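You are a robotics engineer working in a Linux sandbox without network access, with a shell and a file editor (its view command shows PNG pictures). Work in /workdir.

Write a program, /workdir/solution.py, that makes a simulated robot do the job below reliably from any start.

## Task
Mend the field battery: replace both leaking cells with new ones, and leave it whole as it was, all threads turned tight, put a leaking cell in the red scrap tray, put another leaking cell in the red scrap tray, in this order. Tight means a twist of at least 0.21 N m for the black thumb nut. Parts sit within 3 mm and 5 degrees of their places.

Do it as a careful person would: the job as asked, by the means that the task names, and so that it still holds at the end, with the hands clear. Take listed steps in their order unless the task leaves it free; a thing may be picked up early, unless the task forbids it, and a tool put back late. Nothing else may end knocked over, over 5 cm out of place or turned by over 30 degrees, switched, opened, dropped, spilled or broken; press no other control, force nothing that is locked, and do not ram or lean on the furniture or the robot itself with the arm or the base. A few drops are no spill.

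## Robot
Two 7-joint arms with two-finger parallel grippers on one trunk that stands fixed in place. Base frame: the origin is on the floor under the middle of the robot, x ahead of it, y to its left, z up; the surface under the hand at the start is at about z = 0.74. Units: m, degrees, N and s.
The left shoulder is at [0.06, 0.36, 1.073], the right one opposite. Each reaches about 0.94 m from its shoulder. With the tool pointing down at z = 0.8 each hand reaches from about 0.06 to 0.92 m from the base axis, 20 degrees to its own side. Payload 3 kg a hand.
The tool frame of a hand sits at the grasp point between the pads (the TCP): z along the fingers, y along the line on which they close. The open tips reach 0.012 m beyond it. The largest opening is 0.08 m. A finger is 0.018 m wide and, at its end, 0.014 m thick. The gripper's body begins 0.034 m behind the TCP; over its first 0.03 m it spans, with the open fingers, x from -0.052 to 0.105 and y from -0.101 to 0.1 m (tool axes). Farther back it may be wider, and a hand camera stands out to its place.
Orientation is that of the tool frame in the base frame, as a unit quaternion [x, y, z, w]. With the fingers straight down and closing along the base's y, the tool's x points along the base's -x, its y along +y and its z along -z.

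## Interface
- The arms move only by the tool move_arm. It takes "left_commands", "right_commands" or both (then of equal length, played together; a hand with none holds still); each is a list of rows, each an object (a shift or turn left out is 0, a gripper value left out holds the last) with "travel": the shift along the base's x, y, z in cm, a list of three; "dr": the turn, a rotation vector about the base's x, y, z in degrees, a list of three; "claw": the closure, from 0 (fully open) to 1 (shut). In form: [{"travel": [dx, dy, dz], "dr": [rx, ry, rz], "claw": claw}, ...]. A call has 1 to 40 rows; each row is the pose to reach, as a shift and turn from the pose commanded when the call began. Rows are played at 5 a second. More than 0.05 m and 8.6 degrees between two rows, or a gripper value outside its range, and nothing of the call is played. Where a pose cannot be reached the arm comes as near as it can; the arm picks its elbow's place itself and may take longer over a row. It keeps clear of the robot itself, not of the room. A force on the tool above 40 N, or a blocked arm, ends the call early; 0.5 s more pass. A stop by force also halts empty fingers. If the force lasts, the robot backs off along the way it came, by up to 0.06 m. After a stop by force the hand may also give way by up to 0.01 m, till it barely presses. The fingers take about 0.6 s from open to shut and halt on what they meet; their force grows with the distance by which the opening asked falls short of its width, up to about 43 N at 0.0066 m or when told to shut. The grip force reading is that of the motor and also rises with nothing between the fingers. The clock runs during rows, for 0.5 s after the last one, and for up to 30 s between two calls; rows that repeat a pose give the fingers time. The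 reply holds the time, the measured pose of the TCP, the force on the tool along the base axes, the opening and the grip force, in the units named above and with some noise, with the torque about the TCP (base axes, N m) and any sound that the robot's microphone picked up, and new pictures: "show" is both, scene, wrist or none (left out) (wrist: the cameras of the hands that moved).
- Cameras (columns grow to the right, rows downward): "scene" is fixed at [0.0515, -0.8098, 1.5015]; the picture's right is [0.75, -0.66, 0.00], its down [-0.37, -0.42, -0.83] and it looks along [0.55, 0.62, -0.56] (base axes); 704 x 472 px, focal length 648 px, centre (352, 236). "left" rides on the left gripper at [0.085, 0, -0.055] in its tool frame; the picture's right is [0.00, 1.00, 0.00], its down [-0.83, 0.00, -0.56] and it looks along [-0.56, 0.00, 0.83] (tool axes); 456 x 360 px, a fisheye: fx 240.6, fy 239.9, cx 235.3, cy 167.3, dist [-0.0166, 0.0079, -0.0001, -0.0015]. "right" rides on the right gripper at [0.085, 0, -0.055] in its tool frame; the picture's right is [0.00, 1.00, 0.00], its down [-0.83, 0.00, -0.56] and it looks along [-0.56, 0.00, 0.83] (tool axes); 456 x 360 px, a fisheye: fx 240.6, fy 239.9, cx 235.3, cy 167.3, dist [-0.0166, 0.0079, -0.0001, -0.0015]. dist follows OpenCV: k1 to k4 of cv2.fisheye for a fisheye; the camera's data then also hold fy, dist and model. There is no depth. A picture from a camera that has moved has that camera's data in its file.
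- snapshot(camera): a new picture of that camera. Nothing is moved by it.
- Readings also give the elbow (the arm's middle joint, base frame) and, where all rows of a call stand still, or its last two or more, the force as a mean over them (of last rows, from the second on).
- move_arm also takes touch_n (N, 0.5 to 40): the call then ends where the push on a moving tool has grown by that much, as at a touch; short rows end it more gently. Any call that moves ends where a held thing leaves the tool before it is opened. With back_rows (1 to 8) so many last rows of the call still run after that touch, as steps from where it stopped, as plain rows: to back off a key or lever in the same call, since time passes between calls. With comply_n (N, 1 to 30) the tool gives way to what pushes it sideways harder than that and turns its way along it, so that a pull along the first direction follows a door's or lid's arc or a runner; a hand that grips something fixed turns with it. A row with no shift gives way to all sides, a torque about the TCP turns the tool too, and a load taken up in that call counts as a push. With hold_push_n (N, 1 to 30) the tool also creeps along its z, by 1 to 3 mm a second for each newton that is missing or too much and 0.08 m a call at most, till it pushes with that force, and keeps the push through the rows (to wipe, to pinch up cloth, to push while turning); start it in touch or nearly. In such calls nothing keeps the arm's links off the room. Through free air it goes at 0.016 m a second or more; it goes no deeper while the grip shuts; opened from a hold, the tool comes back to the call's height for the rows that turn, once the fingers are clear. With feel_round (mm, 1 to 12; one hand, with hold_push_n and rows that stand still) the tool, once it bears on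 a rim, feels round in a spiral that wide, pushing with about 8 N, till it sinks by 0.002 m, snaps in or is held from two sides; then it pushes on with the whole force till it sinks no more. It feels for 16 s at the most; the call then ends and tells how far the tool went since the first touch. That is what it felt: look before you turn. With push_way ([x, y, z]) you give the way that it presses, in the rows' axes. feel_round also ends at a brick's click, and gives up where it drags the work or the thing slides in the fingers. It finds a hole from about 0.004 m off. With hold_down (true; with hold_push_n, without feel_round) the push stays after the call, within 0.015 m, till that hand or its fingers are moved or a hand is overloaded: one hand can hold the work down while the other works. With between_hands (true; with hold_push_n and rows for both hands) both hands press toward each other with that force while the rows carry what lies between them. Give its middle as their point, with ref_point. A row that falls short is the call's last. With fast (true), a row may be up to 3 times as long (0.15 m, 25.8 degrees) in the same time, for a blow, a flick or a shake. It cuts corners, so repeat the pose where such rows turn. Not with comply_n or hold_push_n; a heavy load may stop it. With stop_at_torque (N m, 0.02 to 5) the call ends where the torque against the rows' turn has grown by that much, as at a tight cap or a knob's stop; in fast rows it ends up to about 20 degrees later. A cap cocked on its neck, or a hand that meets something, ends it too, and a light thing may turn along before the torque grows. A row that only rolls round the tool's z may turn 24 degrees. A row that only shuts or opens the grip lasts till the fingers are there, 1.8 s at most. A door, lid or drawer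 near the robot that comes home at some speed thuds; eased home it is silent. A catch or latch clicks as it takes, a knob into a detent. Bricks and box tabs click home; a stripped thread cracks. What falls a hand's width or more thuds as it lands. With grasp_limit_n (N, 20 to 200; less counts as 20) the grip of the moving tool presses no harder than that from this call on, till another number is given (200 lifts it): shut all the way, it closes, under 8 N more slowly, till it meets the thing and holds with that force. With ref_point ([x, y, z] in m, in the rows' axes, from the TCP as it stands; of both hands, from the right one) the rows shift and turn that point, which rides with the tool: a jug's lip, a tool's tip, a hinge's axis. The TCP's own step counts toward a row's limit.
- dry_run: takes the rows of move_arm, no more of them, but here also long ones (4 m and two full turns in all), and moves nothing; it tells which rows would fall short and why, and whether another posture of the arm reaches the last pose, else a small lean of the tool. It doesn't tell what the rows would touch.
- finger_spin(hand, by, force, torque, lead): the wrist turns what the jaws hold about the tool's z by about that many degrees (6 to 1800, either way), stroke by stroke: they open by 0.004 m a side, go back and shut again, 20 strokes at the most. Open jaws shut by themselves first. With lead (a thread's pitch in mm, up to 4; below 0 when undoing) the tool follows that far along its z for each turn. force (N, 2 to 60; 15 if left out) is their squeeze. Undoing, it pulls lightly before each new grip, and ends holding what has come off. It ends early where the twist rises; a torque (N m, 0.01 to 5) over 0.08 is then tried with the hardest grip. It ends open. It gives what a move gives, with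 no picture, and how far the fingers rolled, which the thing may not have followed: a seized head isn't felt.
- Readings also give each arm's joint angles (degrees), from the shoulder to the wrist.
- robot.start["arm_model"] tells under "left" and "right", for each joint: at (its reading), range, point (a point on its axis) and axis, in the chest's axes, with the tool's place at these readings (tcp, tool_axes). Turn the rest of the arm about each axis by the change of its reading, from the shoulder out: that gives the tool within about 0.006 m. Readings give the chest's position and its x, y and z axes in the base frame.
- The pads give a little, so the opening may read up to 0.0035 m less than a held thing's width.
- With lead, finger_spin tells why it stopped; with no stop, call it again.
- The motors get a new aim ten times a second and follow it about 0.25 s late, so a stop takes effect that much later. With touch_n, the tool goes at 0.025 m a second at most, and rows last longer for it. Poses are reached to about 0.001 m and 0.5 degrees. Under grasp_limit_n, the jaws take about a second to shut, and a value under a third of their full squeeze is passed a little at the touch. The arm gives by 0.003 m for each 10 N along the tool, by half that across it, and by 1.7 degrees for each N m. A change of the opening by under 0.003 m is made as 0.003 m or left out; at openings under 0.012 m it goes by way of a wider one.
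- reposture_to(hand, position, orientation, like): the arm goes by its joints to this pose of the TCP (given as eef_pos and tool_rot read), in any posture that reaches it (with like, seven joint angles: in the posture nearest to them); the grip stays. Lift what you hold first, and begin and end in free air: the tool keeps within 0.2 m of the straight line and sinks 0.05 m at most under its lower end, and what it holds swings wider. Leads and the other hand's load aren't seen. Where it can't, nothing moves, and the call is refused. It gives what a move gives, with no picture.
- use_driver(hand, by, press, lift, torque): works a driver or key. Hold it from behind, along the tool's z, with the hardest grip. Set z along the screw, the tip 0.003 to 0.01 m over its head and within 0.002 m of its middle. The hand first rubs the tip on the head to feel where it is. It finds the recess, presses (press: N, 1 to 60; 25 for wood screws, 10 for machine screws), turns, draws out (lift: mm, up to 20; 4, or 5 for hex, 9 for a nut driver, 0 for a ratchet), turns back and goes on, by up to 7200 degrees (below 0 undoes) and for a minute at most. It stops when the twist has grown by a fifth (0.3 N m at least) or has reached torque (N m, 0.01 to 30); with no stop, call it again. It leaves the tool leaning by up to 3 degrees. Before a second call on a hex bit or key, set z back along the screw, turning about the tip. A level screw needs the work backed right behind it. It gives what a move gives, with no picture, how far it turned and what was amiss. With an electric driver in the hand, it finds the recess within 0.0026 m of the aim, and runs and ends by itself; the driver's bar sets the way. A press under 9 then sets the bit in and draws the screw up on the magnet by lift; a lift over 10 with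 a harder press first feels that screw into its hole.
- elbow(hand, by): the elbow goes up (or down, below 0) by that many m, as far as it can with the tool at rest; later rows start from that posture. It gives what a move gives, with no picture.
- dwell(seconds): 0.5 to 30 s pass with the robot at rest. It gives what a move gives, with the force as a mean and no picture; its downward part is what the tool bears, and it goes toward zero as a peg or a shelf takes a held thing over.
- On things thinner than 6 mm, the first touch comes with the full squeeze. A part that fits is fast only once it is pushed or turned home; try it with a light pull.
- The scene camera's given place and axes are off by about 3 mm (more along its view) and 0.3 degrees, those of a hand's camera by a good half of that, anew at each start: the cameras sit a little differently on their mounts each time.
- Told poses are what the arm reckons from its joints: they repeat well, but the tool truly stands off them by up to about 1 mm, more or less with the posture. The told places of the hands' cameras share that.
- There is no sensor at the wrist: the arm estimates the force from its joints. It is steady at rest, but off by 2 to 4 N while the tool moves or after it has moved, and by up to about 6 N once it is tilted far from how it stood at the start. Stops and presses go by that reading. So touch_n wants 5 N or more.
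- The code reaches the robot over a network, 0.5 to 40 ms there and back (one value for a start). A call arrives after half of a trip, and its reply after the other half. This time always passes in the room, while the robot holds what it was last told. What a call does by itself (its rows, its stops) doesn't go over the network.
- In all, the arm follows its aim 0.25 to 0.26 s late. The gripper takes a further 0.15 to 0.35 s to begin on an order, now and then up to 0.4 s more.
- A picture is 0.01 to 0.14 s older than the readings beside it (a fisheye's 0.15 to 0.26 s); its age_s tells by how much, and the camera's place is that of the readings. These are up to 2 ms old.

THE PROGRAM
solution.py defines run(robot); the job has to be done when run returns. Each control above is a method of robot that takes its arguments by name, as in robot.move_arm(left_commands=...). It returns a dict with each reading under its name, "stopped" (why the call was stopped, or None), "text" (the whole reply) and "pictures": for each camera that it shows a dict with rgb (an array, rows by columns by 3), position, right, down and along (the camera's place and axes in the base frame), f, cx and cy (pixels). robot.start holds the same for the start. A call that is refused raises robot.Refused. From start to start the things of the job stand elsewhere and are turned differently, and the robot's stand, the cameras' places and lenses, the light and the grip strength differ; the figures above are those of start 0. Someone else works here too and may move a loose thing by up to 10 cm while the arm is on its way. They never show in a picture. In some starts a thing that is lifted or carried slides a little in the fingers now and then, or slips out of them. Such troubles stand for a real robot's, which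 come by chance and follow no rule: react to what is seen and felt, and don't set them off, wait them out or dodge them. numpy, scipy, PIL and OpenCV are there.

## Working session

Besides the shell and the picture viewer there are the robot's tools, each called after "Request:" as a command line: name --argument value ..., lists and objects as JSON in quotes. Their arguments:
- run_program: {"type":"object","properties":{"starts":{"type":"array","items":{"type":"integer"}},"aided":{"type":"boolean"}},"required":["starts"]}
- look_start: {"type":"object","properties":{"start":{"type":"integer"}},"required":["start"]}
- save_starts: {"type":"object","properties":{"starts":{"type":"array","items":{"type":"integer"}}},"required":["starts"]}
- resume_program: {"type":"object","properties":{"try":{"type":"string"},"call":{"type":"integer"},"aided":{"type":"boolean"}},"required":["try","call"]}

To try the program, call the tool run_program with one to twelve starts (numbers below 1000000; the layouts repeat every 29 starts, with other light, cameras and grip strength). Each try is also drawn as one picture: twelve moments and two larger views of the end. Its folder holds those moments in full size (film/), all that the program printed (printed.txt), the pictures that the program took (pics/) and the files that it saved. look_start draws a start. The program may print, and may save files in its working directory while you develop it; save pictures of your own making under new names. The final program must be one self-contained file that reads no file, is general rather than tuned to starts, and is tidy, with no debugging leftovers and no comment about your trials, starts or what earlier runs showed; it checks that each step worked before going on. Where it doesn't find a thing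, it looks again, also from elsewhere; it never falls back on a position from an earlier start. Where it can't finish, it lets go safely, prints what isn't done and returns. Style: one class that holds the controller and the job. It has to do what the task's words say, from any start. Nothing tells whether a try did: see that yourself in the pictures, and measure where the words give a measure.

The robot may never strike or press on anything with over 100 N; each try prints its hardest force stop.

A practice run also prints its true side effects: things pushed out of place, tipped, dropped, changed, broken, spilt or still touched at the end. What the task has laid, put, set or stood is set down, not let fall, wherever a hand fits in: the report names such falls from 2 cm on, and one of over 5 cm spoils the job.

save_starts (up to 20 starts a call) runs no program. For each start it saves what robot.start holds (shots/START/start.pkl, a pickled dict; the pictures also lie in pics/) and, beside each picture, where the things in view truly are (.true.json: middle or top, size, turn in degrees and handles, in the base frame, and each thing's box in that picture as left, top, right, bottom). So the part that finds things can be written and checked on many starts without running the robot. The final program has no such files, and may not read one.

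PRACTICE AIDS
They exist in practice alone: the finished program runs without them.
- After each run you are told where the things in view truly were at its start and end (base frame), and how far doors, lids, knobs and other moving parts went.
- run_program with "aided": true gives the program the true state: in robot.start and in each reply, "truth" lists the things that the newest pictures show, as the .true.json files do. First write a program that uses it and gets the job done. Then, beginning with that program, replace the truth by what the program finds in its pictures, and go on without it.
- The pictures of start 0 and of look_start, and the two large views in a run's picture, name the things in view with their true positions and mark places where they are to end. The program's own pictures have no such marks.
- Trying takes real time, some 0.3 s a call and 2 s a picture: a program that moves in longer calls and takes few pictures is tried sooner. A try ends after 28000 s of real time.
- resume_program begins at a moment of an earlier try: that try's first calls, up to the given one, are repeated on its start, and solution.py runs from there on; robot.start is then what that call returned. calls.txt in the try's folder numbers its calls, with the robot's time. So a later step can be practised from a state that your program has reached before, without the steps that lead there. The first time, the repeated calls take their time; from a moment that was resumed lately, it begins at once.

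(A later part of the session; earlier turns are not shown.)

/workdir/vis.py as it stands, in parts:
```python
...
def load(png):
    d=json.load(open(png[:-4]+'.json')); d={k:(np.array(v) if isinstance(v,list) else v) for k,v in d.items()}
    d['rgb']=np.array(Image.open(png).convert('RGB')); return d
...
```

```bash
cd /workdir && cat src/d_job.py
```

```text
    # ------------------------------------------------------------------ keeping the model true

    def survey(self, outlooks):
        """Pictures of the whole bench, from both hands if they are free."""
        views = []
        for hand in [self.hand] if self.held else sorted(SIDES, key=lambda hand: hand != self.hand):
            self.use(hand)
            if not self.held:
                self.open_to(OPEN)
            for x, y, z, pitch in outlooks:
                self.travel((x, SIDES[hand] * y, z), (0, pitch, 0))
                views.append(self.look())
        self.map_bench(views)
        return views

    def inspect(self, pos):
        """Pictures of a place from all sides."""
        self.use(self.nearest_hand(pos))
        self.open_to(OPEN)
        views = []
        for yaw in sorted(self.yaws(0, 90, 330), reverse=bool(self.angles()[0] > WRIST_MIDDLE[self.hand])):
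            above = np.array([*pos[:2], BENCH + .19]) - self.yawed(yaw) @ (.02, 0, 0)
            if self.can_reach(above, np.array([yaw, 0, 0])):
                self.travel(above, (yaw, 0, 0))
                views.append(self.look())
        return views

    def find(self, groups, views):
        """Finds each group in the views, or else in further ones from other places."""
        looked_further = False
        for group in groups:
            while not self.search(views, group, self.bench_top()):
                if looked_further:
                    raise RuntimeError(f"the {group[0].kind} is nowhere to be seen")
                views, looked_further = views + self.survey(MORE_OUTLOOKS), True
            self.things += [thing for thing in group if thing not in self.things]

    def around(self, pos, radius):
        """The part of the bench near a place where a thing can have got to."""
        return self.bench_top(8) & (np.linalg.norm(GRID[..., :2] - pos[:2], axis=-1) < radius)

    def refit(self, views, group):
        """Fits a group from where it should be and, in doubt, also from beside that. Tells how well it fits."""
        lead, fits = group[0], []
        pos, rot = lead.pos, lead.rot
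        for x, y in product((0, -.005, .005), repeat=2):
            self.put(group, pos + (x, y, 0), rot)
            proof = self.proof(views, group, self.slack(lead, .004, 3)) - .05 * bool(fits)
            fits.append((proof, lead.pos, lead.rot))
            if fits[0][0] > SURE_PROOF:
                break
        proof, *pose = max(fits, key=lambda fit: fit[0])
        self.put(group, *(pose if proof > LEAST_PROOF else (pos, rot)))
        return proof

    def confirm(self, views, group):
        """Fits a group where it should be; in doubt, also looks for a better fit nearby in the newest view."""
        lead, proof = group[0], self.refit(views, group)
        if proof > SURE_PROOF and (lead.perched or not lead.astray):
            return
        to_beat = max(proof + .08, LEAST_PROOF)
        if not self.search(views[-1:], group, self.around(lead.pos, .16), to_beat) and proof < LEAST_PROOF:
            lead.astray = lead.kind in PARTS
            raise RuntimeError(f"the {lead.kind} is not where it was")

    def check_battery(self, view, *parts):
        """Fits the battery as a whole, then the given parts, which have some play, one by one."""
        self.confirm([view], self.battery)
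        for part in parts:
            if self.proof([view], [part], self.slack(part, .001, .7)) < LEAST_PROOF:
                raise RuntimeError(f"the {part.kind} is not in its place")

    def note_grip(self, thing, width):
        self.held, self.grip = thing, self.grip_on(thing, self.surface(thing, .004)[0], *self.pose(), width)

    def check_grip(self, view, bumped=False):
        """Measures how the held thing sits in the fingers, for it may have slid or swung.

        A short thing that was taken upright hangs straight, and a seeming swing would have it set down on
        its edge. So it is given one only after a bump, or if it does not fit otherwise.
        """
        thing, axes = self.held, self.yawed(self.angles()[0])
        pos, rot, fits = thing.pos, thing.rot, []
        hangs = self.grip.ready and thing.kind != "bar" and not bumped
        for swing in (0, 3):
            for slid in (0, .004, .008, .012):
                self.put([thing], pos - slid * UP, rot)
                proof = self.proof([view], [thing], np.array([.0003, .0003, .003, 0, swing, .2]), axes)
                fits.append((proof - 5 * slid - .02 * swing, thing.pos, thing.rot))
            proof, thing.pos, thing.rot = max(fits, key=lambda fit: fit[0])
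            if hangs and proof > SURE_PROOF:
                break
        self.note_grip(thing, self.grip.width)
        return proof

    def recover(self, thing):
        """After a trouble: frees the hand and finds out where everything is now."""
        scene = thing.pos
        if self.held:
            self.rise()
            self.park(scene)
        self.open_to(max(self.width(), PARTS[thing.kind].width + .016))
        self.rise()
        views = self.inspect(scene) + self.survey(OUTLOOKS)
        if thing in self.battery:
            self.battery.remove(thing)
        self.things.remove(thing)
        try:
            for group in [self.battery] + [[other] for other in self.things if other not in self.battery]:
                if self.refit(self.nearest_views(views, group[0].pos), group) < LEAST_PROOF:
                    self.search(views, group, self.around(group[0].pos, .16), SURE_PROOF)
        finally:
            self.things.append(thing)
        self.locate(thing, views)
        along, across, _ = np.abs((scene - self.battery[0].pos) @ self.battery[0].rot)
        if not self.parts("bar") and along < .2 + thing.solids[0][2] and across < .1:
            for link in self.parts("link"):
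                if link is not thing and not self.locate(link, views):
                    self.knocked_off.append(link)

    def locate(self, part, views):
        """Finds a part that may have fallen, and tells whether it is in its place on the battery."""
        if part in self.battery:
            self.battery.remove(part)
        seated = self.fit_in_seat(part, views)
        part.astray = not seated
        if seated:
            self.battery.append(part)
        elif not self.search(views, [part], self.around(part.pos, .6), CLEAR_PROOF, near=part.pos):
            views = views + self.survey(MORE_OUTLOOKS)
            needed = CLEAR_PROOF if part.kind == "leaking cell" else LEAST_PROOF    # the wooden block is much like one
            if not self.search(views, [part], self.around(part.pos, .6), needed, near=part.pos):
                raise RuntimeError(f"the {part.kind} is nowhere to be seen")
        return seated

    def fit_in_seat(self, thing, views):
        """Moves a part into its seat if the views show it there, and tells whether they do."""
        if thing.seat is None or any(part.seat == thing.seat and self.alike(thing, part) for part in self.battery):
            return False
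        pos, rot, place = thing.pos, thing.rot, self.seat_place(thing)
        if np.linalg.norm((pos - place)[:2]) < .06:
            thing.perched, fits = True, []
            for lower in (0, .0075) if thing.kind == "nut" else (0,):
                self.put([thing], place - lower * UP, self.battery[0].rot @ (LEVEL if rot[2, 2] > 0 else FLIPPED))
                proof = self.proof(self.nearest_views(views, place), [thing], self.slack(thing, .002, 2))
                fits.append((proof, thing.pos, thing.rot))
            proof, thing.pos, thing.rot = max(fits, key=lambda fit: fit[0])
            if LEAST_PROOF < proof < GOOD_PROOF:
                self.search(views, [thing], self.around(place, .06), proof - PERCHED_DOUBT / 2, near=place)
            off = thing.pos - place
            if proof > .4 and max(np.linalg.norm(off[:2]), off[2]) < .003 and abs(thing.rot[2, 2]) > .997:
                self.settle(thing, BENCH)
                thing.pos, thing.perched = place + min(off[2], 0) * UP * (thing.kind == "nut"), False
                return True
        self.put([thing], pos, rot)
        return False

    # ------------------------------------------------------------------ taking and putting

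    def stays(self, thing, views, limit):
        """Fits a thing to the views, and tells whether it lies about as it was thought to."""
        pos, rot = thing.pos, thing.rot
        if thing in self.battery:
            self.check_battery(views[-1], thing)
        else:
            self.confirm(views, [thing])
        turned = 0 if self.round_from_above(thing) else np.linalg.norm(thing.rot[:, 0] - rot[:, 0])
        tipped = np.linalg.norm(thing.rot[:, 2] - rot[:, 2])
        return np.linalg.norm(thing.pos - pos) < limit and max(turned, tipped) < .25

    def overlook(self, bar):
        """Finds the bar in a picture that shows both its ends, which those from close by do not."""
        yaw = min(self.yaws(self.heading(bar.rot[:, 1]), 180), key=abs)
        self.travel(np.array([*bar.pos[:2], BENCH + .2]), (yaw, 0, 0))
        bar.astray = True
        self.confirm([self.look()], [bar])

    def drag(self, bar):
        """Hooks the fingertips into two of the bar's holes and draws it away from what it lies beside."""
        obstacles = self.obstacles(bar)
        offsets = obstacles[obstacles[:, 2] > BENCH + .03] - bar.pos
        way = -bar.rot[:, 1] * np.sign(offsets[np.linalg.norm(offsets, axis=1).argmin()] @ bar.rot[:, 1])
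        angles, opening = np.array([self.yaws(self.heading(-way), 360, 360)[0], -22, 0]), LINKS[-1] - .014
        middle = bar.pos + .005 * way - self.tool(angles) @ GRIPPER_CORNERS[-1]
        tcp = max((middle + bar.rot[:, 0] * hole / 2 for hole in LINKS[::2]),
                  key=lambda tcp: self.clearance(obstacles, tcp, angles, opening))
        self.travel(tcp, angles)
        self.open_to(opening)
        self.go(tcp + .012 * UP, angles, touch=8)
        self.lift(-.016, touch=6, pace=.0015)
        self.go(self.pose()[0] + .08 * way, touch=20)
        self.lift(.02)
        bar.pos = bar.pos + .08 * way

    def shove(self, thing, start, way, angles):
        self.travel(start, angles)
        self.open_to(0)
        if not self.go(start, angles, touch=8):
            self.go(start + .09 * way, touch=10)
            thing.pos = thing.pos + .07 * way
        self.lift(.04, touch=10)

    def make_room(self, thing):
        """Moves a thing that lies too close to others for the fingers, if there is a way to."""
        if thing.kind == "bar" and thing.pos[2] < BENCH + .009:
            self.drag(thing)
        elif self.failed_grasps and thing.pos[2] < BENCH + .035 and (stroke := self.choose_shove(thing)):
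            self.shove(thing, *stroke)
        else:
            return
        raise RuntimeError(f"the {thing.kind} had to be moved clear first")

    def reach(self, thing):
        """Brings the open fingers round a thing, after a look from above and another from close by."""
        def approach(above):
            self.failed_grasps = failed + [grasp.angles]
            turn = 0 if self.round_from_above(thing) else self.heading((thing.rot @ rot.T)[:, 0])
            goal = thing.pos + self.yawed(turn) @ (grasp.tcp - pos) + above * UP
            angles = grasp.angles + (turn, 0, 0)
            if above:
                self.go(np.array([*goal[:2], self.pose()[0][2]]), angles)
            if self.go(goal, angles, touch=8) and self.pose()[0][2] > goal[2] + .004:
                raise RuntimeError(f"something is in the way to the {thing.kind}")

        failed = self.failed_grasps
        if thing.kind == "bar" and thing not in self.battery:
            self.overlook(thing)
        for _ in range(5):
            self.failed_grasps = failed
            self.rise()
            grasp, pos, rot = self.choose_grasp(thing), thing.pos, thing.rot
            if grasp.gap < .002 and thing not in self.battery:
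                self.make_room(thing)
            self.travel(grasp.tcp + .06 * UP, grasp.angles)
            self.open_to(grasp.opening)
            views = [self.look()]
            if self.stays(thing, views, .012):
                approach(.028)
                if self.stays(thing, views + [self.look()], .006):
                    break
        else:
            raise RuntimeError(f"the {thing.kind} keeps moving")
        approach(0)
        return grasp

    def take(self, thing):
        grasp = self.reach(thing)
        if thing.kind == "nut" and thing in self.battery:
            self.unscrew(thing)
        self.shut()
        self.hold(thing, grasp.width)

    def hold(self, thing, width):
        """Checks that the shut fingers hold the thing, notes how, and lifts it."""
        if abs(self.width() - width) > .004:
            raise RuntimeError(f"the fingers missed the {thing.kind}")
        tcp, tool = self.pose()
        closing = tool[:, 1] @ thing.rot
        if abs(closing[2]) > .7 or thing.kind in ("link", "bar") and width == PARTS[thing.kind].width:
            squared = np.round(closing / np.abs(closing).max() * .51)
        else:
            squared = closing * (1, 1, 0)
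        thing.rot = thing.rot @ Rotation.align_vectors([closing], [squared])[0].as_matrix()
        thing.pos = thing.pos - tool[:, 1] * ((thing.pos - tcp) @ tool[:, 1])
        self.proof([self.look()], [thing], np.array([.0005, .0003, .0005, 0, 0, .3]), self.yawed(self.angles()[0]))
        thing.astray = thing.perched = False
        self.failed_grasps = []
        self.note_grip(thing, width)
        if thing in self.battery:
            self.battery.remove(thing)
        if self.lift(PARTS[thing.kind].sink + .004, touch=25):
            raise RuntimeError(f"the {thing.kind} does not come free")
        self.rise()

    def let_go(self):
        """Opens the fingers, draws the hand up and takes a picture of what it left."""
        self.open_to(self.grip.width + .016)
        self.lift(.03)
        return self.look()

    def set_down(self, spot, yaw):
        """Lowers the held thing till it rests on a level surface at a spot, and lets go."""
        thing, (tcp, angles) = self.held, self.landing_pose(spot, yaw)
        touched = self.go(tcp + .008 * UP, angles, touch=8) or self.lift(-.022, touch=6, pace=.0015)
        if not touched or self.pose()[0][2] > tcp[2] + .015:
            self.shunned.append(spot[None])
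            raise RuntimeError(f"the {thing.kind} does not come to rest where it should")
        thing.astray = self.grip.tilt > 10
        self.settle(thing, spot[2])
        self.confirm([self.let_go()], [thing])

    def settle(self, thing, floor):
        """Notes that a thing comes to rest on a level surface in the way that is nearest to how it is held."""
        rest, height, _ = min(RESTS[thing.kind], key=lambda rest: abs(rest[0][2, 2] - thing.rot[2, 2]))
        flat = 2 if abs(rest[2, 2]) < .5 else 0
        thing.rot = self.yawed(self.heading(thing.rot[:, flat]) - self.heading(rest[:, flat])) @ rest
< truncated lines 297-330 >
...eck_battery(view)
            if not self.grip.ready:
                raise RuntimeError(f"the {thing.kind} has swung in the fingers")

        def gap():
            return thing.pos[2] - self.seat_place(thing)[2]

        self.travel(*aim(0, aside))
        check(bumped=False)
        self.travel(*aim(0, aside))
        for attempt, (along, sideways, turn) in enumerate(NUDGES * (thing.kind == "bar")):
            if self.go(*aim(part.sink + .006, aside), touch=8) and gap() > part.sink + .012:
                raise RuntimeError(f"something is in the way of the {thing.kind}")
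            check(bumped=attempt > 0)
            self.go(*aim(part.sink + .005, self.battery[0].rot @ (along, sideways, 0), turn), touch=8)
            self.lift(-part.sink - .01, touch=6, pace=.002)
            if gap() > .0025 and attempt and thing.kind != "bar":
                self.play([{}] * 3, hold_push_n=8, feel_round=3)
            if gap() < .0025:
                break
            self.lift(part.sink + .006 - gap())
        else:
            raise RuntimeError(f"the {thing.kind} does not go into its place")
        self.settle(thing, BENCH)
        thing.pos = self.seat_place(thing)
        self.battery.append(thing)
        self.check_battery(self.let_go(), thing)

    def scrap(self, tray):
        """Looks at the tray from beside it, and stands the held cell in it, clear of its walls and contents."""
        thing = self.held
        for _ in range(3):
            was, away = tray.pos, self.heading(thing.pos - tray.pos)
            yaw = min(self.yaws(away + 90, 180), key=lambda yaw: abs(yaw - self.angles()[0]))
            self.travel(tray.pos + self.yawed(away) @ (.11, 0, .16), (yaw, 0, 0))
            view = self.look()
            self.check_grip(view)
            self.confirm([view], [tray])
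            if np.linalg.norm(tray.pos - was) < .02:
                break
        inside = [t.pos for t in self.things if t.kind == "leaking cell" and t is not thing and self.in_tray(t, tray)]
        spots = [tray.pos + tray.rot @ (x, 0, TRAY_FLOOR) for x in (-.027, .027)]
        spot = max(spots, key=lambda spot: min([np.linalg.norm(spot - pos) for pos in inside], default=1))
        yaw = self.landing_yaw(spot, self.yaws(), self.obstacles(thing), -.004)
        if yaw is None:
            raise RuntimeError("there is no room for the hand over the tray")
        self.travel(self.pose()[0], self.landing_pose(spot, yaw)[1])
        self.go(*self.landing_pose(spot + .08 * UP, yaw))
        self.set_down(spot, yaw)
        if not self.in_tray(thing, tray):
            raise RuntimeError("the leaking cell is not in the tray")

    @staticmethod
    def in_tray(thing, tray):
        return bool((np.abs((thing.pos - tray.pos) @ tray.rot) < (.052, .042, .03)).all())

    def persist(self, thing, step):
        """Repeats a step till it is done with a thing. After each trouble it finds out where everything is."""
        troubled = False
        for _ in range(12):
            try:
                if troubled:
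                    self.recover(thing)
                troubled = False
                if step():
                    return
            except RuntimeError as trouble:
                print(f"Trouble: {trouble}.")
                troubled = True
        raise TimeoutError(f"the {thing.kind} could not be put in place")

    def bring(self, thing, goal, deliver=None):
        """Takes a thing and delivers it, or else parks it upright on its way to where goal tells.

        It is parked first if it has fallen over, if it lies where only the other hand reaches,
        or if its fall has knocked a link off the battery.
        """
        def step():
            hand = self.nearest_hand(thing.pos, goal())
            direct = max(self.stretch(hand, thing.pos), self.stretch(hand, goal())) < REACH
            self.use(hand if direct else self.nearest_hand(thing.pos))
            self.take(thing)
            if deliver and direct and self.grip.ready and not self.knocked_off:
                deliver()
                return True
            self.park(goal())
            while self.knocked_off:
                self.install(self.knocked_off.pop())
            return not deliver and abs(thing.rot[2, 2]) > .9

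        self.persist(thing, step)

    def install(self, part):
        def deliver():
            self.seat()
            if part.kind == "nut":
                self.run_down(part)

        self.bring(part, lambda: self.seat_place(part), deliver)

    # ------------------------------------------------------------------ the thumb nuts

    def stroke(self, nut, way, force):
        """Turns a nut by one stroke of the wrist: way is 1 to undo it, -1 to do it up."""
        self.wind_back(nut, way)
        self.shut(force)
        if abs(self.width() - PARTS["nut"].width) > .004:
            raise RuntimeError("the fingers missed the nut")
        rise = way * STROKE / 360 * THREAD_PITCH
        self.twist(way * STROKE, rise)
        nut.pos = nut.pos + rise * UP

    def wind_back(self, nut, way):
        """Brings the open fingers round the nut to where a stroke begins."""
        if self.width() < PARTS["nut"].width + .008:
            self.open_to(PARTS["nut"].width + .012)
        yaw = WRIST_MIDDLE[self.hand] - way * STROKE / 2
        self.twist(yaw - self.angles()[0])
        self.go(nut.pos + PARTS["nut"].grasp * UP, np.array([yaw, 0, 0]))

    def unscrew(self, nut):
        """Spins a nut up its stud till it is off the thread and between the fingers."""
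        top = self.seat_place(nut)[2]
        while nut.pos[2] < top - .0005:
            self.stroke(nut, 1, FULL_GRIP)
        for _ in range(2):
            self.wind_back(nut, 0)
            self.receive(self.ask("finger_spin", hand=self.hand, by=-720, force=25, lead=-1000 * THREAD_PITCH))
            if "come off" in (self.state["stopped"] or ""):
                nut.pos = self.pose()[0] - PARTS["nut"].grasp * UP
                return
        self.wind_back(nut, 0)      # a nut that only rested on the thread gives no such sign
        proof = self.proof([self.look()], [nut], np.array([.0005, .0005, .003, 0, 0, 0]))
        if proof < SURE_PROOF or nut.pos[2] < top - .002:
            raise RuntimeError("the nut does not come off its stud")

    def twist_felt(self):
        """Turns a nut on in short steps, till the fingers slip on it if it is home, and returns the peak twist."""
        self.shut()
        twists = []
        for _ in range(8):
            self.twist(-20)
            twists.append(self.torque())
        return float(np.mean(sorted(twists)[-3:]))

    def travel_left(self, nut):
        return nut.pos[2] - self.battery[0].pos[2] - NUT_HOME

    def run_down(self, nut):
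        """Spins a nut down till it is just short of the bar. Running freely, it gives the torque reading's zero."""
        torques = []
        self.go(nut.pos + PARTS["nut"].grasp * UP, touch=8)
        while self.travel_left(nut) > STROKE / 360 * THREAD_PITCH:
            self.stroke(nut, -1, 20)
            torques.append(self.torque())
        self.idling[nut.seat] = self.hand, np.median(torques)
        self.check_battery(self.let_go(), nut)

    def tighten(self, nut):
        """Turns a nut that has been run down till it has twice borne the full twist."""
        if nut not in self.battery or self.travel_left(nut) > .003:
            self.install(nut)
        hand, zero = self.idling[nut.seat]
        self.use(hand)
        self.reach(nut)
        twists = np.zeros(0)
        while len(twists) < 9 and np.sum(twists > TIGHT) < 2:
            self.wind_back(nut, -1)
            twists = np.append(twists, self.twist_felt() - zero)
        nut.pos, self.failed_grasps = nut.pos - self.travel_left(nut) * UP, []
        self.check_battery(self.let_go(), nut)
        if np.sum(twists > TIGHT) < 2:
            raise RuntimeError(f"a nut bears only {np.median(twists):.2f} N m")
        print(f"A nut is tight at {twists[-1]:.2f} N m.")
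        return True

    # ------------------------------------------------------------------ the job

    def model_battery(self):
        """The whole battery, not yet placed."""
        parts = [self.thing("holder", (0, 0, 0))]
        for kind, seats in (("new cell", POCKETS), ("link", LINKS), ("bar", (0,)), ("nut", STUDS)):
            for seat in seats:
                parts.append(self.thing(kind, (seat, 0, NUT_HOME if kind == "nut" else PARTS[kind].seat)))
                parts[-1].seat = seat
        return parts

    def calibrate(self):
        """Measures where the hand's camera truly sits, from views of the battery with the wrist turned."""
        side, holder = SIDES[self.hand], self.battery[0]
        for _ in range(3):
            outward, views = holder.rot[:, 0] * side * np.sign(holder.rot[1, 0]), []
            for out, height, turn in ((.03, .19, 0), (.11, .135, 0), (.1, .145, 90), (.08, .145, 180)):
                self.travel(holder.pos + out * outward + height * UP, (-side * turn, 0, 0))
                views.append(self.look())
            if self.fit_mount(views) > .65:
                return
            self.mount[self.hand] = np.zeros(6)
            self.find([self.battery], self.survey(OUTLOOKS))
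        raise RuntimeError(f"the {self.hand} camera's pictures do not agree with each other")

    def fit_mount(self, views):
        """Fits the camera's place and the battery together, from several first guesses. Tells how well."""
        holder, others = self.battery[0], [thing for thing in self.things if thing not in self.battery]
        pos, rot, fits = holder.pos, holder.rot, []
        for x, y in product((0, -.003, .003), repeat=2):
            self.mount[self.hand] = np.array([x, y, 0, 0, 0, 0], float)
            self.put(self.battery, pos + views[0].tool @ (x, y, 0) / 2, rot)
            for view in views:
                self.aim(view)
            share = self.refine(views, self.battery, others, self.slack(holder, .004, 2), mount=True,
                                reaches=(12, 10, 8, 6, 4, 3, 2.5, 2, 2))
            fits.append((share, self.mount[self.hand], holder.pos, holder.rot))
        share, self.mount[self.hand], *pose = max(fits, key=lambda fit: fit[0])
        self.put(self.battery, *pose)
        return share

    def read_cells(self):
        """Tells from the front which cells leak, and by the rings round the pockets which way up each goes."""
        holder = self.battery[0]
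        self.travel(holder.pos + (-.05, 0, .135), (0, 0, 0))
        view = self.look()
        self.check_battery(view)
        angle = np.radians(np.arange(0, 360, 6))
        circle = np.c_[np.cos(angle), np.sin(angle), np.zeros(len(angle))]

        def warm(points):
            colours = self.colours_at(view, points[self.in_sight(view, points, self.things)])
            return np.sum(colours & WARM > 0) > np.sum(colours & BLUE > 0)

        for cell in self.parts("new cell"):
            foot = np.array([*cell.pos[:2], holder.pos[2]])
            cell.rot = LEVEL if warm(foot + .0205 * circle + .0325 * UP) else FLIPPED
            if warm(np.concatenate([foot + .0165 * circle + z * UP for z in (.037, .041, .045)])):
                cell.kind, cell.solids = "leaking cell", SOLIDS["leaking cell"]

    def parts(self, kind):
        return [thing for thing in self.battery if thing.kind == kind]

    def take_stock(self):
        """Finds the battery, the tray and the spare cells. Returns the spares."""
        for hand in SIDES:
            self.hand = hand
            self.retire()
        self.battery = self.model_battery()
        self.tray, *spares = (self.thing(kind, (0, 0, 0)) for kind in ("tray", "new cell", "new cell"))
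        self.find([self.battery, [self.tray]] + [[spare] for spare in spares], self.survey(OUTLOOKS))
        self.read_cells()
        for hand in sorted(SIDES, key=lambda hand: hand != self.hand):
            self.use(hand)
            self.calibrate()
        return spares

    def mend(self, spares):
        """Opens the battery, swaps the leaking cells and closes it again."""
        leaking, whole = self.parts("leaking cell"), len(self.battery)
        if len(leaking) != len(spares):
            raise RuntimeError(f"{len(leaking)} cells seem to leak, not {len(spares)}")
        nuts = sorted(self.parts("nut"), key=lambda nut: self.nearest_hand(nut.pos) != self.hand)
        covers = self.parts("bar") + [link for link in self.parts("link")
                                      if any(abs(cell.seat - link.seat) < .03 for cell in leaking)]
        ways_up = [np.sign(cell.rot[2, 2]) for cell in leaking]
        for part in nuts + covers:
            self.bring(part, lambda: self.seat_place(part))
        for cell in leaking:
            self.bring(cell, lambda: self.tray.pos)
        for cell, way_up in zip(leaking, ways_up):
            spare = max(spares, key=lambda spare: spare.rot[2, 2] * way_up)
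            spares.remove(spare)
            spare.seat, spare.way_up = cell.seat, way_up
            self.install(spare)
        for part in covers[::-1]:
            self.install(part)
        nuts.sort(key=lambda nut: self.nearest_hand(self.seat_place(nut)) != self.hand)
        for nut in nuts:
            self.install(nut)
        for nut in nuts[::-1]:      # only now, for a nut tightened by itself tips the bar
            self.persist(nut, lambda: self.tighten(nut))
        if len(self.battery) != whole or self.parts("leaking cell"):
            raise RuntimeError("the battery is not whole")

    def stand_down(self):
        """Sets down whatever is held, opens the fingers and takes the hand clear."""
        for _ in range(3):
            try:
                if self.held:
                    self.rise()
                    self.park(self.held.pos)
                self.open_to(self.width() + .016)
                self.retire()
                return
            except RuntimeError as trouble:
                print(f"Trouble: {trouble}.")

    def attempt(self, task):
        """Carries out a task, or else takes the hand clear. Tells whether it was done."""
        try:
            task()
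            return True
        except Exception as trouble:
            print(f"Giving up: {trouble}.")
            self.stand_down()
            return False

    def run(self):
        to_do = ["mend the battery", "put a leaking cell in the tray", "put another leaking cell in the tray"]
        if self.attempt(lambda: self.mend(self.take_stock())):
            to_do.pop(0)
            for cell in [thing for thing in self.things if thing.kind == "leaking cell"]:
                if self.attempt(lambda: self.bring(cell, lambda: self.tray.pos, lambda: self.scrap(self.tray))):
                    to_do.pop(0)
        self.stand_down()
        print(f"Not done: {'; '.join(to_do)}." if to_do else "The battery is mended, both cells are in the tray.")


def run(robot):
    BatteryMender(robot).run()
```

```bash
cd /workdir && python3 - <<'E'
import glob,cv2,numpy as np
d='runs/062_start118/pics/'
F=sorted(glob.glob(d+'*_left.png'),key=lambda f:int(f.split('/')[-1].split('_')[0]))
F=[f for f in F if 562<=int(f.split('/')[-1].split('_')[0])<=712]
print([f.split('/')[-1] for f in F])
ims=[]
for f in F[:30]:
    im=cv2.resize(cv2.imread(f),None,fx=.6,fy=.6,interpolation=cv2.INTER_AREA); cv2.putText(im,f.split('/')[-1][:3],(3,14),0,.5,(0,255,255),1); ims.append(im)
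while len(ims)%6: ims.append(ims[0]*0)
cv2.imwrite('v/a.png',np.vstack([np.hstack(ims[i:i+6]) for i in range(0,len(ims),6)]))
E
```

```text
['574_left.png', '616_left.png', '619_left.png', '622_left.png', '626_left.png', '634_left.png', '639_left.png', '643_left.png', '646_left.png', '653_left.png', '656_left.png', '659_left.png', '662_left.png', '665_left.png', '667_left.png', '678_left.png', '682_left.png', '685_left.png', '691_left.png', '696_left.png', '701_left.png', '706_left.png', '709_left.png', '712_left.png']
```

View /workdir/v/a.png

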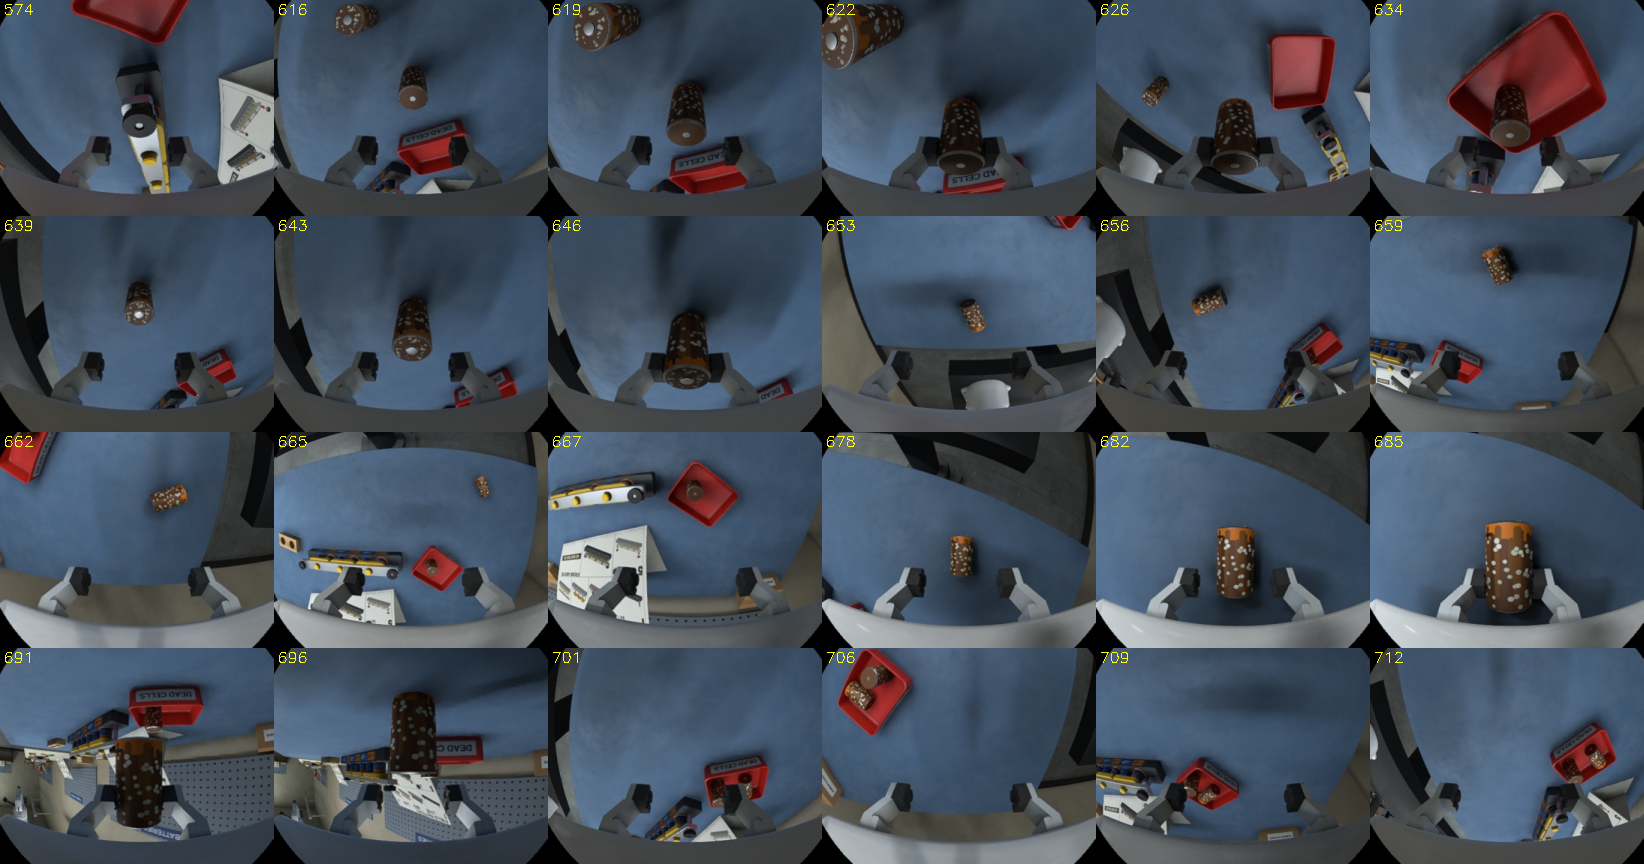

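```bash
cd /workdir && cat src/b_vision.py | sed -n '135,480p'
```

```text
        for side in (-1, 1):
            solids += [(0, side * (half + .0085), .0105, .0095, 0, -.014, .013),
                       (0, side * (half + .018), .0115, .013, 0, -.022, -.002),
                       (0, side * (half + .028), .0125, .016, 0, -.04, -.014)]
        return self.thing("gripper", tcp, tool, solids)

    # ------------------------------------------------------------------ pictures

    def make_view(self, picture, hand, tcp, tool, opening):
        light = np.log(cv2.GaussianBlur(picture["rgb"].astype(np.float32), (0, 0), .7) + 12)
        view = SimpleNamespace(hand=hand, told=picture, tool=tool, light=light,
                               gripper=self.gripper(tcp, tool, opening))
        self.aim(view)
        view.colours = self.classify(view)
        return view

    def classify(self, view):
        """Each pixel's colour classes, judged against the bench's colour in the same picture."""
        if view.hand in self.bench_hue:
            seen = view.light[:2 * len(view.light) // 3:5, ::5].reshape(-1, 3)
            hue = self.bench_hue[view.hand]
        else:
            spots = GRID[(np.abs(GRID[..., :2] - (.55, 0)) < (.2, .55)).all(-1)]
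            seen = self.sample(view.light, self.project(view, spots[self.in_sight(view, spots, [])]))
            hue = np.median(seen[:, (0, 2)] - seen[:, 1:2], 0)
        hues = seen[:, (0, 2)] - seen[:, 1:2]
        for _ in range(3):
            apart = np.linalg.norm(hues - hue, axis=1)
            alike = apart <= max(.07, np.percentile(apart, 2))
            hue = hues[alike].mean(0)
        self.bench_hue.setdefault(view.hand, hue)
        bench = np.median(seen[alike, 1]) + np.array([hue[0], 0, hue[1]])
        light = cv2.GaussianBlur(view.light, (0, 0), .8) - bench
        red, blue = light[..., 0] - light[..., 1], light[..., 2] - light[..., 1]
        bare = np.hypot(red, blue) < .085
        grey = ~bare & (np.hypot(red - .16, blue + .16) < .14)
        yellow = (red > .15) & (blue < -.5) & (-blue > 2.2 * red - .1)
        crimson = (red > .6) & (-blue < .45 * red + .05)
        warm = (red > .25) & (blue < -.2) & ~yellow & ~crimson
        tan = (red > .1) & (blue < -.1) & ~(grey | warm | yellow | crimson)
        dark = (light.mean(-1) < -.3) & grey | (light.mean(-1) < -.9) & (np.hypot(red, blue) < .3)
        return (BARE * bare + BLUE * ((blue > .11) & (red < .12)) + GREY * grey + DARK * dark
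                + TAN * tan + WARM * warm + YELLOW * yellow + RED * crimson).astype(np.uint8)

    def colours_at(self, view, points):
        rows, columns = view.colours.shape
        pixels = np.rint(self.project(view, points)).astype(int)
        return view.colours[pixels[..., 1].clip(0, rows - 1), pixels[..., 0].clip(0, columns - 1)]

    def aim(self, view):
        """Sets a view's camera pose: the told one, corrected by the measured mount error."""
        shift, turn = self.mount[view.hand][:3], self.mount[view.hand][3:]
        axes = np.array([view.told[name] for name in ("right", "down", "along")])
        view.eye = view.told["position"] + view.tool @ shift
        view.axes = Rotation.from_rotvec(view.tool @ turn).apply(axes)

    @staticmethod
    def project(view, points):
        lens = view.told
        x, y, z = np.moveaxis((points - view.eye) @ view.axes.T, -1, 0)
        radius = np.hypot(x, y) + 1e-12
        angle = np.arctan2(radius, z)
        bent = np.polyval(np.r_[lens["dist"][::-1], 1], np.minimum(angle, 1.3) ** 2) * angle / radius
        return np.stack([lens["cx"] - .5 + lens["f"] * bent * x, lens["cy"] - .5 + lens["fy"] * bent * y], -1)

    def in_sight(self, view, points, things, inset=0.0004):
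        pixels = self.project(view, points)
        rows, columns = view.light.shape[:2]
        inside = (pixels > 4).all(1) & (pixels < (columns - 5, rows - 5)).all(1)
        inside &= np.hypot(*(pixels - (view.told["cx"], view.told["cy"])).T) < 1.03 * view.told["f"]
        inside[inside] = ~self.hidden(points[inside], view.eye, [view.gripper] + things, inset)
        return inside

    @staticmethod
    def sample(image, pixels):
        flat = pixels.reshape(-1, pixels.shape[-2], 2).astype(np.float32)
        values = cv2.remap(image, flat[..., 0], flat[..., 1], cv2.INTER_LINEAR,
                           borderMode=cv2.BORDER_REPLICATE)
        return values.reshape(pixels.shape[:-1] + image.shape[2:])

    # ------------------------------------------------------------------ fitting shapes to edges

    def traces(self, view, group, others):
        """The group's visible edge points in a view, with their pixels and normals in the picture."""
        step = max(.0015, np.linalg.norm(group[0].pos - view.eye) / 60)
        points, ways = map(np.concatenate, zip(*(self.edges(t, view.eye, step) for t in group)))
        keep = self.in_sight(view, points, group + others)
        points, ways = points[keep], ways[keep]
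        pixels = self.project(view, points)
        way = self.project(view, points + 1e-4 * ways) - pixels
        normals = way[:, ::-1] * (1, -1) / (np.linalg.norm(way, axis=1, keepdims=True) + 1e-12)
        return points, pixels, normals

    def contrast(self, view, pixels, normals, offsets):
        """How sharply the colour changes across each edge point, at offsets along its normal."""
        along = normals[:, ::-1] * (1, -1)
        spots = pixels[:, None] + offsets[None, :, None] * normals[:, None]
        change = sum(self.sample(view.light, spots + (k * along + normals * .8)[:, None])
                     - self.sample(view.light, spots + (k * along - normals * .8)[:, None])
                     for k in (-1.5, 0, 1.5)) / 3
        grey = change.mean(-1, keepdims=True)
        return np.sqrt(grey[..., 0] ** 2 + 2 * ((change - grey) ** 2).sum(-1))

    def nearest_edges(self, view, pixels, normals, reach):
        """For each edge point, the offset to the picture's edge that suits it best, and its weight."""
        offsets = np.arange(-reach - 1, reach + 1.01, .5)
        sharp = self.contrast(view, pixels, normals, offsets)
        peak = (sharp[:, 1:-1] >= sharp[:, :-2]) & (sharp[:, 1:-1] > sharp[:, 2:])
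        merit = peak * np.sqrt(sharp[:, 1:-1]) * np.exp(-.5 * (offsets[1:-1] / (.7 * reach)) ** 2)
        best, index = merit.argmax(1) + 1, np.arange(len(pixels))
        before, at, after = (sharp[index, best + k] for k in (-1, 0, 1))
        offset = offsets[best] + .25 * np.clip((before - after) / (before - 2 * at + after - 1e-9), -1, 1)
        return offset, np.clip((at - .03) / .12, 0, 1) * (merit.max(1) > 0)

    def refine(self, views, group, others, slack, axes=LEVEL, mount=False,
               reaches=(7, 5, 4, 3, 2.5, 2, 2)):
        """Moves a rigid group of things onto the edges in the views.

        slack is how far it may be off: along the given axes (m) and about them (degrees).
        With mount, the camera's own place on the hand is fitted too.
        Returns the share of its visible edges that the pictures bear out.
        """
        spread = np.r_[slack[:3], np.radians(slack[3:]),
                       np.array([.002, .002, .002, .004, .004, .004]) * mount]
        total = np.zeros(12)
        for reach in reaches:
            rows, gaps, weights = [], [], []
            for view in views:
                points, pixels, normals = self.traces(view, group, others)
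                if len(points) < 8:
                    continue
                gap, weight = self.nearest_edges(view, pixels, normals, reach)
                slope = np.stack([((self.project(view, points + 1e-5 * e) - pixels) * normals).sum(1) / 1e-5
                                  for e in np.eye(3)], 1)
                rows.append(np.c_[slope @ axes, np.cross(points - group[0].pos, slope) @ axes,
                                  -slope @ view.tool, -np.cross(points - view.eye, slope) @ view.tool])
                gaps.append(gap)
                weights.append(weight)
            if not rows:
                return 0.0
            rows, gaps, weights = np.concatenate(rows) * spread, np.concatenate(gaps), np.concatenate(weights)
            move = np.zeros(12)
            for scale in (reach, reach / 2, reach / 3):
                trust = weights / (1 + ((gaps - rows @ move) / scale) ** 2) ** 2 / 4
                move = np.linalg.solve(rows.T * trust @ rows + np.eye(12), rows.T * trust @ gaps - total)
            total += move
            move *= spread
            turn = Rotation.from_rotvec(axes @ move[3:6]).as_matrix()
            self.put(group, group[0].pos + axes @ move[:3], turn @ group[0].rot)
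            if mount:
                self.mount[views[0].hand] += move[6:]
                for view in views:
                    self.aim(view)
        return float(np.mean((np.abs(gaps) < 1.3) * np.minimum(1, 2 * weights)))

    @staticmethod
    def put(group, pos, rot):
        """Gives the first thing of a group this pose; the others go along with it."""
        pivot, turn = group[0].pos, rot @ np.linalg.inv(group[0].rot)
        for thing in group:
            thing.pos, thing.rot = pos + turn @ (thing.pos - pivot), turn @ thing.rot

    # ------------------------------------------------------------------ finding things by colour

    def likeness(self, views, group, others, shifts=np.zeros((1, 3))):
        """For each shift of a group, the share of its visible surface that has the right colour."""
        size = max(solid[2] for solid in group[0].solids)
        points, normals, paint = map(np.concatenate, zip(*(
            self.surface(thing, np.clip(size / 5, .005, .012)) for thing in group)))
        hits, total = np.zeros(len(shifts)), 0.0
        for view in views:
            rays = view.eye - points
            area = (rays * normals).sum(1) / np.linalg.norm(rays, axis=1)
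            index = np.flatnonzero(area > .2)
            index = index[::1 + len(index) // 250]
            index = index[self.in_sight(view, points[index], group + others)]
            colours = self.colours_at(view, points[index] + shifts[:, None])
            hits += (colours & paint[index] > 0) @ area[index]
            total += area[index].sum()
        return hits / max(total, 8)

    def blobs(self, views, colour, height, others, within):
        """Middles of the patches of a colour at a height over the bench, the largest first."""
        points = GRID[within] + height * UP
        painted, bare = np.zeros((2,) + within.shape, bool)
        for view in views:
            beyond = self.behind(view, points)
            colours = self.colours_at(view, points)
            painted[within] |= self.in_sight(view, beyond, others, inset=-.003) & (colours & colour > 0)
            bare[within] |= self.in_sight(view, points, []) & (colours & BARE > 0)
        patches = painted & ~bare
        labels, count = ndimage.label(ndimage.binary_dilation(patches, iterations=1 + 2 * (colour == YELLOW)))
        found = [GRID[(labels == k + 1) & patches] for k in range(count)]
        return [patch.mean(0) for patch in sorted(found, key=len, reverse=True) if len(patch) > 2]

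    def resting_guesses(self, views, group, others, within):
        """Likely poses of a group that rests on the bench, the best first."""
        lead = group[0]
        colour, height = (YELLOW, .07) if lead.kind == "holder" else (PAINT[lead.kind], RESTS[lead.kind][0][1])
        span = .06 if lead.kind in ("holder", "bar") else .025
        shifts = np.mgrid[-6:7, -6:7, 0:1].reshape(3, -1).T * span / 6
        guesses = []
        for middle in self.blobs(views, colour, height, others, within)[:6]:
            near = self.nearest_views(views, middle)
            for rest, rise, headings in RESTS[lead.kind]:
                tried = []
                for heading in headings:
                    self.put(group, middle + rise * UP, self.yawed(heading) @ rest)
                    shares = self.likeness(near, group, others, shifts)
                    best = shifts[shares > shares.max() - .02].mean(0)
                    tried.append((shares.max(), lead.pos + best, lead.rot))
                guesses.append(max(tried, key=lambda guess: guess[0]))
        return [guess[1:] for guess in sorted(guesses, key=lambda guess: -guess[0])[:7]]

    def evidence(self, view, points, others):
        """For points in space, what a view holds for and against each colour class being there.

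        Gives whether it says anything, the classes it shows, and those of them that no other thing explains.
        """
        colours, told = self.colours_at(view, points), self.in_sight(view, points, [])
        new, index = colours.copy(), np.flatnonzero(told & (colours != BARE))
        beyond = self.behind(view, points[index])
        known = ndimage.binary_erosion(self.bare, iterations=2)[self.cell(beyond)]
        for other in others:
            covers = self.hidden(beyond, view.eye, [other], -.001)
            new[index[covers]] &= ~np.uint8(PAINT[other.kind])
            told[index[covers]] &= ~self.hidden(points[index[covers]], view.eye, [other], .001)
            known |= covers
        told[index] &= known
        return told, colours, new

    def perched_guesses(self, views, thing, others, middle):
        """Likely poses of a thing that may lie anyhow near a place, found by a random search on its colours."""
        size, step = thing.solids[0][2], .005
        corner = np.array([*(middle[:2] - size - .1), BENCH])
        shape = (np.array([2 * size + .2, 2 * size + .2, .14]) // step).astype(int)
        voxels = corner + step * np.indices(shape).reshape(3, -1).T
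        evidence = [self.evidence(view, voxels, others) for view in views]
        points, normals, paint = self.surface(self.thing(thing.kind, (0, 0, 0)), np.sqrt(size) / 20)

        def worth(index, due):
            return [told[index] * (1.6 * (colours[index] & due > 0) + .4 * (new[index] & due > 0) - 1)
                    for told, colours, new in evidence]

        def merits(pos, rot):
            cells = np.rint((pos[:, None] + points @ rot.transpose(0, 2, 1) - corner) / step).astype(int)
            outside = ((cells < 0) | (cells >= shape)).any(-1)
            gain, total = 0, 0
            for view, values in zip(views, worth(np.ravel_multi_index(cells.T, shape, mode="clip").T, paint)):
                rays = (view.eye - pos) / np.linalg.norm(view.eye - pos, axis=1, keepdims=True)
                area = np.maximum(np.einsum("pi,pij->pj", rays, rot) @ normals.T, 0)
                gain, total = gain + (area * np.where(outside, -1, values)).sum(1), total + area.sum(1)
            return gain / total

        def jolts(count, spread):
            return chance.normal(size=(count, 3)) * spread * chance.random((count, 1))

        chance, leverage = np.random.default_rng(0), np.array([1, *[min(1, .03 / size)] * 2])
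        votes = sum(sum(worth(slice(None), due)) for due in (PAINT[thing.kind], np.bitwise_or.reduce(paint)))
        odds = np.maximum(ndimage.gaussian_filter(votes.reshape(shape), 1.2), .01).ravel() ** 4
        pos = voxels[chance.choice(len(voxels), 5000, p=odds / odds.sum())]
        rot = thing.rot @ Rotation.from_rotvec(jolts(5000, 3 * leverage)).as_matrix()
        promise, climbers = merits(pos, rot), []
        for _ in range(16):
            start = promise.argmax()
            best = merits(pos[[start]], rot[[start]])[0], pos[start], rot[start]
            promise[np.linalg.norm(pos - pos[start], axis=1) < .02] -= .04      # to spread the climbs out
            promise[start] = -np.inf
            for spread in np.geomspace(.8, .06, 12):
                at = best[1] + jolts(70, spread * np.array([size / 2 + .008, .015, .015])) @ best[2].T
                turned = best[2] @ Rotation.from_rotvec(jolts(70, spread * leverage)).as_matrix()
                best = max(best, *zip(merits(at, turned), at, turned), key=lambda guess: guess[0])
            climbers.append(best)
        return [guess[1:] for guess in sorted(climbers, key=lambda guess: -guess[0])[:10] if guess[0] > .1]

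    @staticmethod
    def behind(view, points):
        """Where the lines of sight through these points meet the bench."""
        return view.eye + (points - view.eye) * (BENCH - view.eye[2]) / (points[:, 2:] - view.eye[2])

    @staticmethod
    def nearest_views(views, pos):
        return sorted(views, key=lambda view: np.linalg.norm(view.eye - pos))[:5]

    def search(self, views, group, within, to_beat=LEAST_PROOF, near=None):
        """Looks for a group on the bench and, if need be, perched near a place.

        Moves it to where it is and tells whether it was found.
        """
        lead = group[0]
        others = [thing for thing in self.things if thing not in group]
        checked = [(to_beat, lead.pos, lead.rot, lead.perched)]

        def check(guesses, perched):
            lead.perched = perched
            for pos, rot in guesses:
                self.put(group, pos, rot)
                proof = self.proof(self.nearest_views(views, pos), group, self.slack(lead, .006, 8))
                if self.has_room(lead, others) if perched else within[self.cell(lead.pos)]:
                    checked.append((proof - PERCHED_DOUBT * perched, lead.pos, lead.rot, perched))
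            return max(checked, key=lambda guess: guess[0])

        best = check(self.resting_guesses(views, group, others, within), False)
        if near is not None and best[0] < GOOD_PROOF:
            best = check(self.perched_guesses(self.nearest_views(views, near), lead, others, near), True)
        proof, pos, rot, lead.perched = best
        self.put(group, pos, rot)
        return proof > to_beat

    def has_room(self, part, others):
        """Whether a part, as it has been fitted, is neither in the bench nor in the place of one of its like."""
        return self.surface(part, .01)[0][:, 2].min() > BENCH - .003 and not any(
            self.alike(part, other) and np.linalg.norm(other.pos - part.pos) < .02 for other in others)

    @staticmethod
    def alike(part, other):
        return PARTS[part.kind] is PARTS.get(other.kind)

    @staticmethod
    def cell(points):
        """The index of points in the bench's map."""
        return tuple(np.rint((points[..., :2] - GRID[0, 0, :2]) / GRID_STEP).astype(int)
                     .clip(0, np.array(GRID.shape[:2]) - 1).T)

    def proof(self, views, group, slack, axes=LEVEL):
        """Fits a group to the views and tells how well both its edges and its colours agree."""
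        others = [thing for thing in self.things if thing not in group]
        lead = group[0]
        if self.may_be_socketed(lead):
            socket = [(0, 0, .03, .03, .03, 0, .031)]
            others.append(self.thing("socket", (*lead.pos[:2], BENCH), solids=socket))
        share = self.refine(views, group, others, slack, axes)
        if lead.kind == "new cell" and self.band_votes(views, lead, others) < -LEAST_VOTES:
            lead.rot = lead.rot @ FLIPPED
        return share * self.likeness(views, group, others)[0]

    def band_votes(self, views, cell, others):
        """By how many points on its side the views show a new cell's orange band at its plus end, not its other."""
        points, normals, _ = self.surface(cell, .003)
        along = (points - cell.pos) @ cell.rot[:, 2]
        at_ends, votes = np.abs(np.abs(along) - .02) < .005, 0
        for view in views:
            rays = (view.eye - points) / np.linalg.norm(view.eye - points, axis=1, keepdims=True)
            index = np.flatnonzero(at_ends & ((rays * normals).sum(1) > .3))
            index = index[self.in_sight(view, points[index], others)]
            colours = self.colours_at(view, points[index])
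```

```bash
cd /workdir && python3 - <<'E'
import glob,cv2,json,numpy as np
d='runs/062_start118/'
F=sorted([f for f in glob.glob(d+'pics/*.png') if not f.split('/')[-1].startswith('000')],key=lambda f:int(f.split('/')[-1].split('_')[0]))
S=[l.split() for l in open(d+'calls.txt') if 'snapshot' in l]
print(len(F),len(S))
for f,s in zip(F,S):
    n=int(f.split('/')[-1].split('_')[0])
    if 676<=n<=712:
        j=json.load(open(f[:-4]+'.json')); print(n,s,np.round(j['position'],3),np.round(j['along'],2))
ims=[cv2.imread(d+f'pics/{k}_left.png') for k in (691,696,701)]
cv2.imwrite('v/a.png',np.hstack(ims))
E
sed -n '628,652p' runs/062_start118/calls.txt | tr '\n' ';'; ls runs/062_start118/film; ls x_*.py
```

```text
255 255
678 ['629', '963.6', 's', 'snapshot'] [0.387 0.42  0.973] [-0.1  -0.04 -0.99]
682 ['632', '968.9', 's', 'snapshot'] [0.387 0.421 0.883] [-0.09 -0.04 -1.  ]
685 ['635', '972.5', 's', 'snapshot'] [0.386 0.421 0.855] [-0.09 -0.04 -1.  ]
691 ['641', '980.2', 's', 'snapshot'] [0.442 0.438 0.883] [ 0.7  -0.69 -0.16]
696 ['646', '989.7', 's', 'snapshot'] [0.442 0.439 0.793] [ 0.7  -0.7  -0.16]
701 ['651', '994.5', 's', 'snapshot'] [0.471 0.443 0.96 ] [ 0.28 -0.49 -0.82]
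706 ['656', '1001.2', 's', 'snapshot'] [0.513 0.264 0.986] [ 0.    0.56 -0.83]
709 ['659', '1004.3', 's', 'snapshot'] [0.408 0.369 0.985] [ 0.56  0.   -0.83]
712 ['662', '1007.5', 's', 'snapshot'] [0.512 0.474 0.984] [ 0.   -0.57 -0.82]
628 963.6 s move_arm;629 963.6 s snapshot;630 964.8 s move_arm;631 968.9 s move_arm;632 968.9 s snapshot;633 970.9 s move_arm;634 972.5 s move_arm;635 972.5 s snapshot;636 974.3 s move_arm;637 975.6 s move_arm;638 975.7 s dry_run;639 976.6 s move_arm;640 980.2 s move_arm;641 980.2 s snapshot;642 985.7 s move_arm;643 987.6 s move_arm;644 988.8 s move_arm;645 989.7 s move_arm;646 989.7 s snapshot;647 991.1 s move_arm;648 991.2 s dry_run;649 993.3 s move_arm;650 994.5 s move_arm;651 994.5 s snapshot;652 995.5 s move_arm;00_0s.png
01_61s.png
02_109s.png
03_185s.png
04_262s.png
05_364s.png
06_507s.png
07_705s.png
08_917s.png
09_1137s.png
10_1333s.png
11_1548s.png
x_drop.py
x_exp.py
x_exp_link.py
x_lost.py
x_nut.py
x_probe.py
x_res.py
x_tq.py
```

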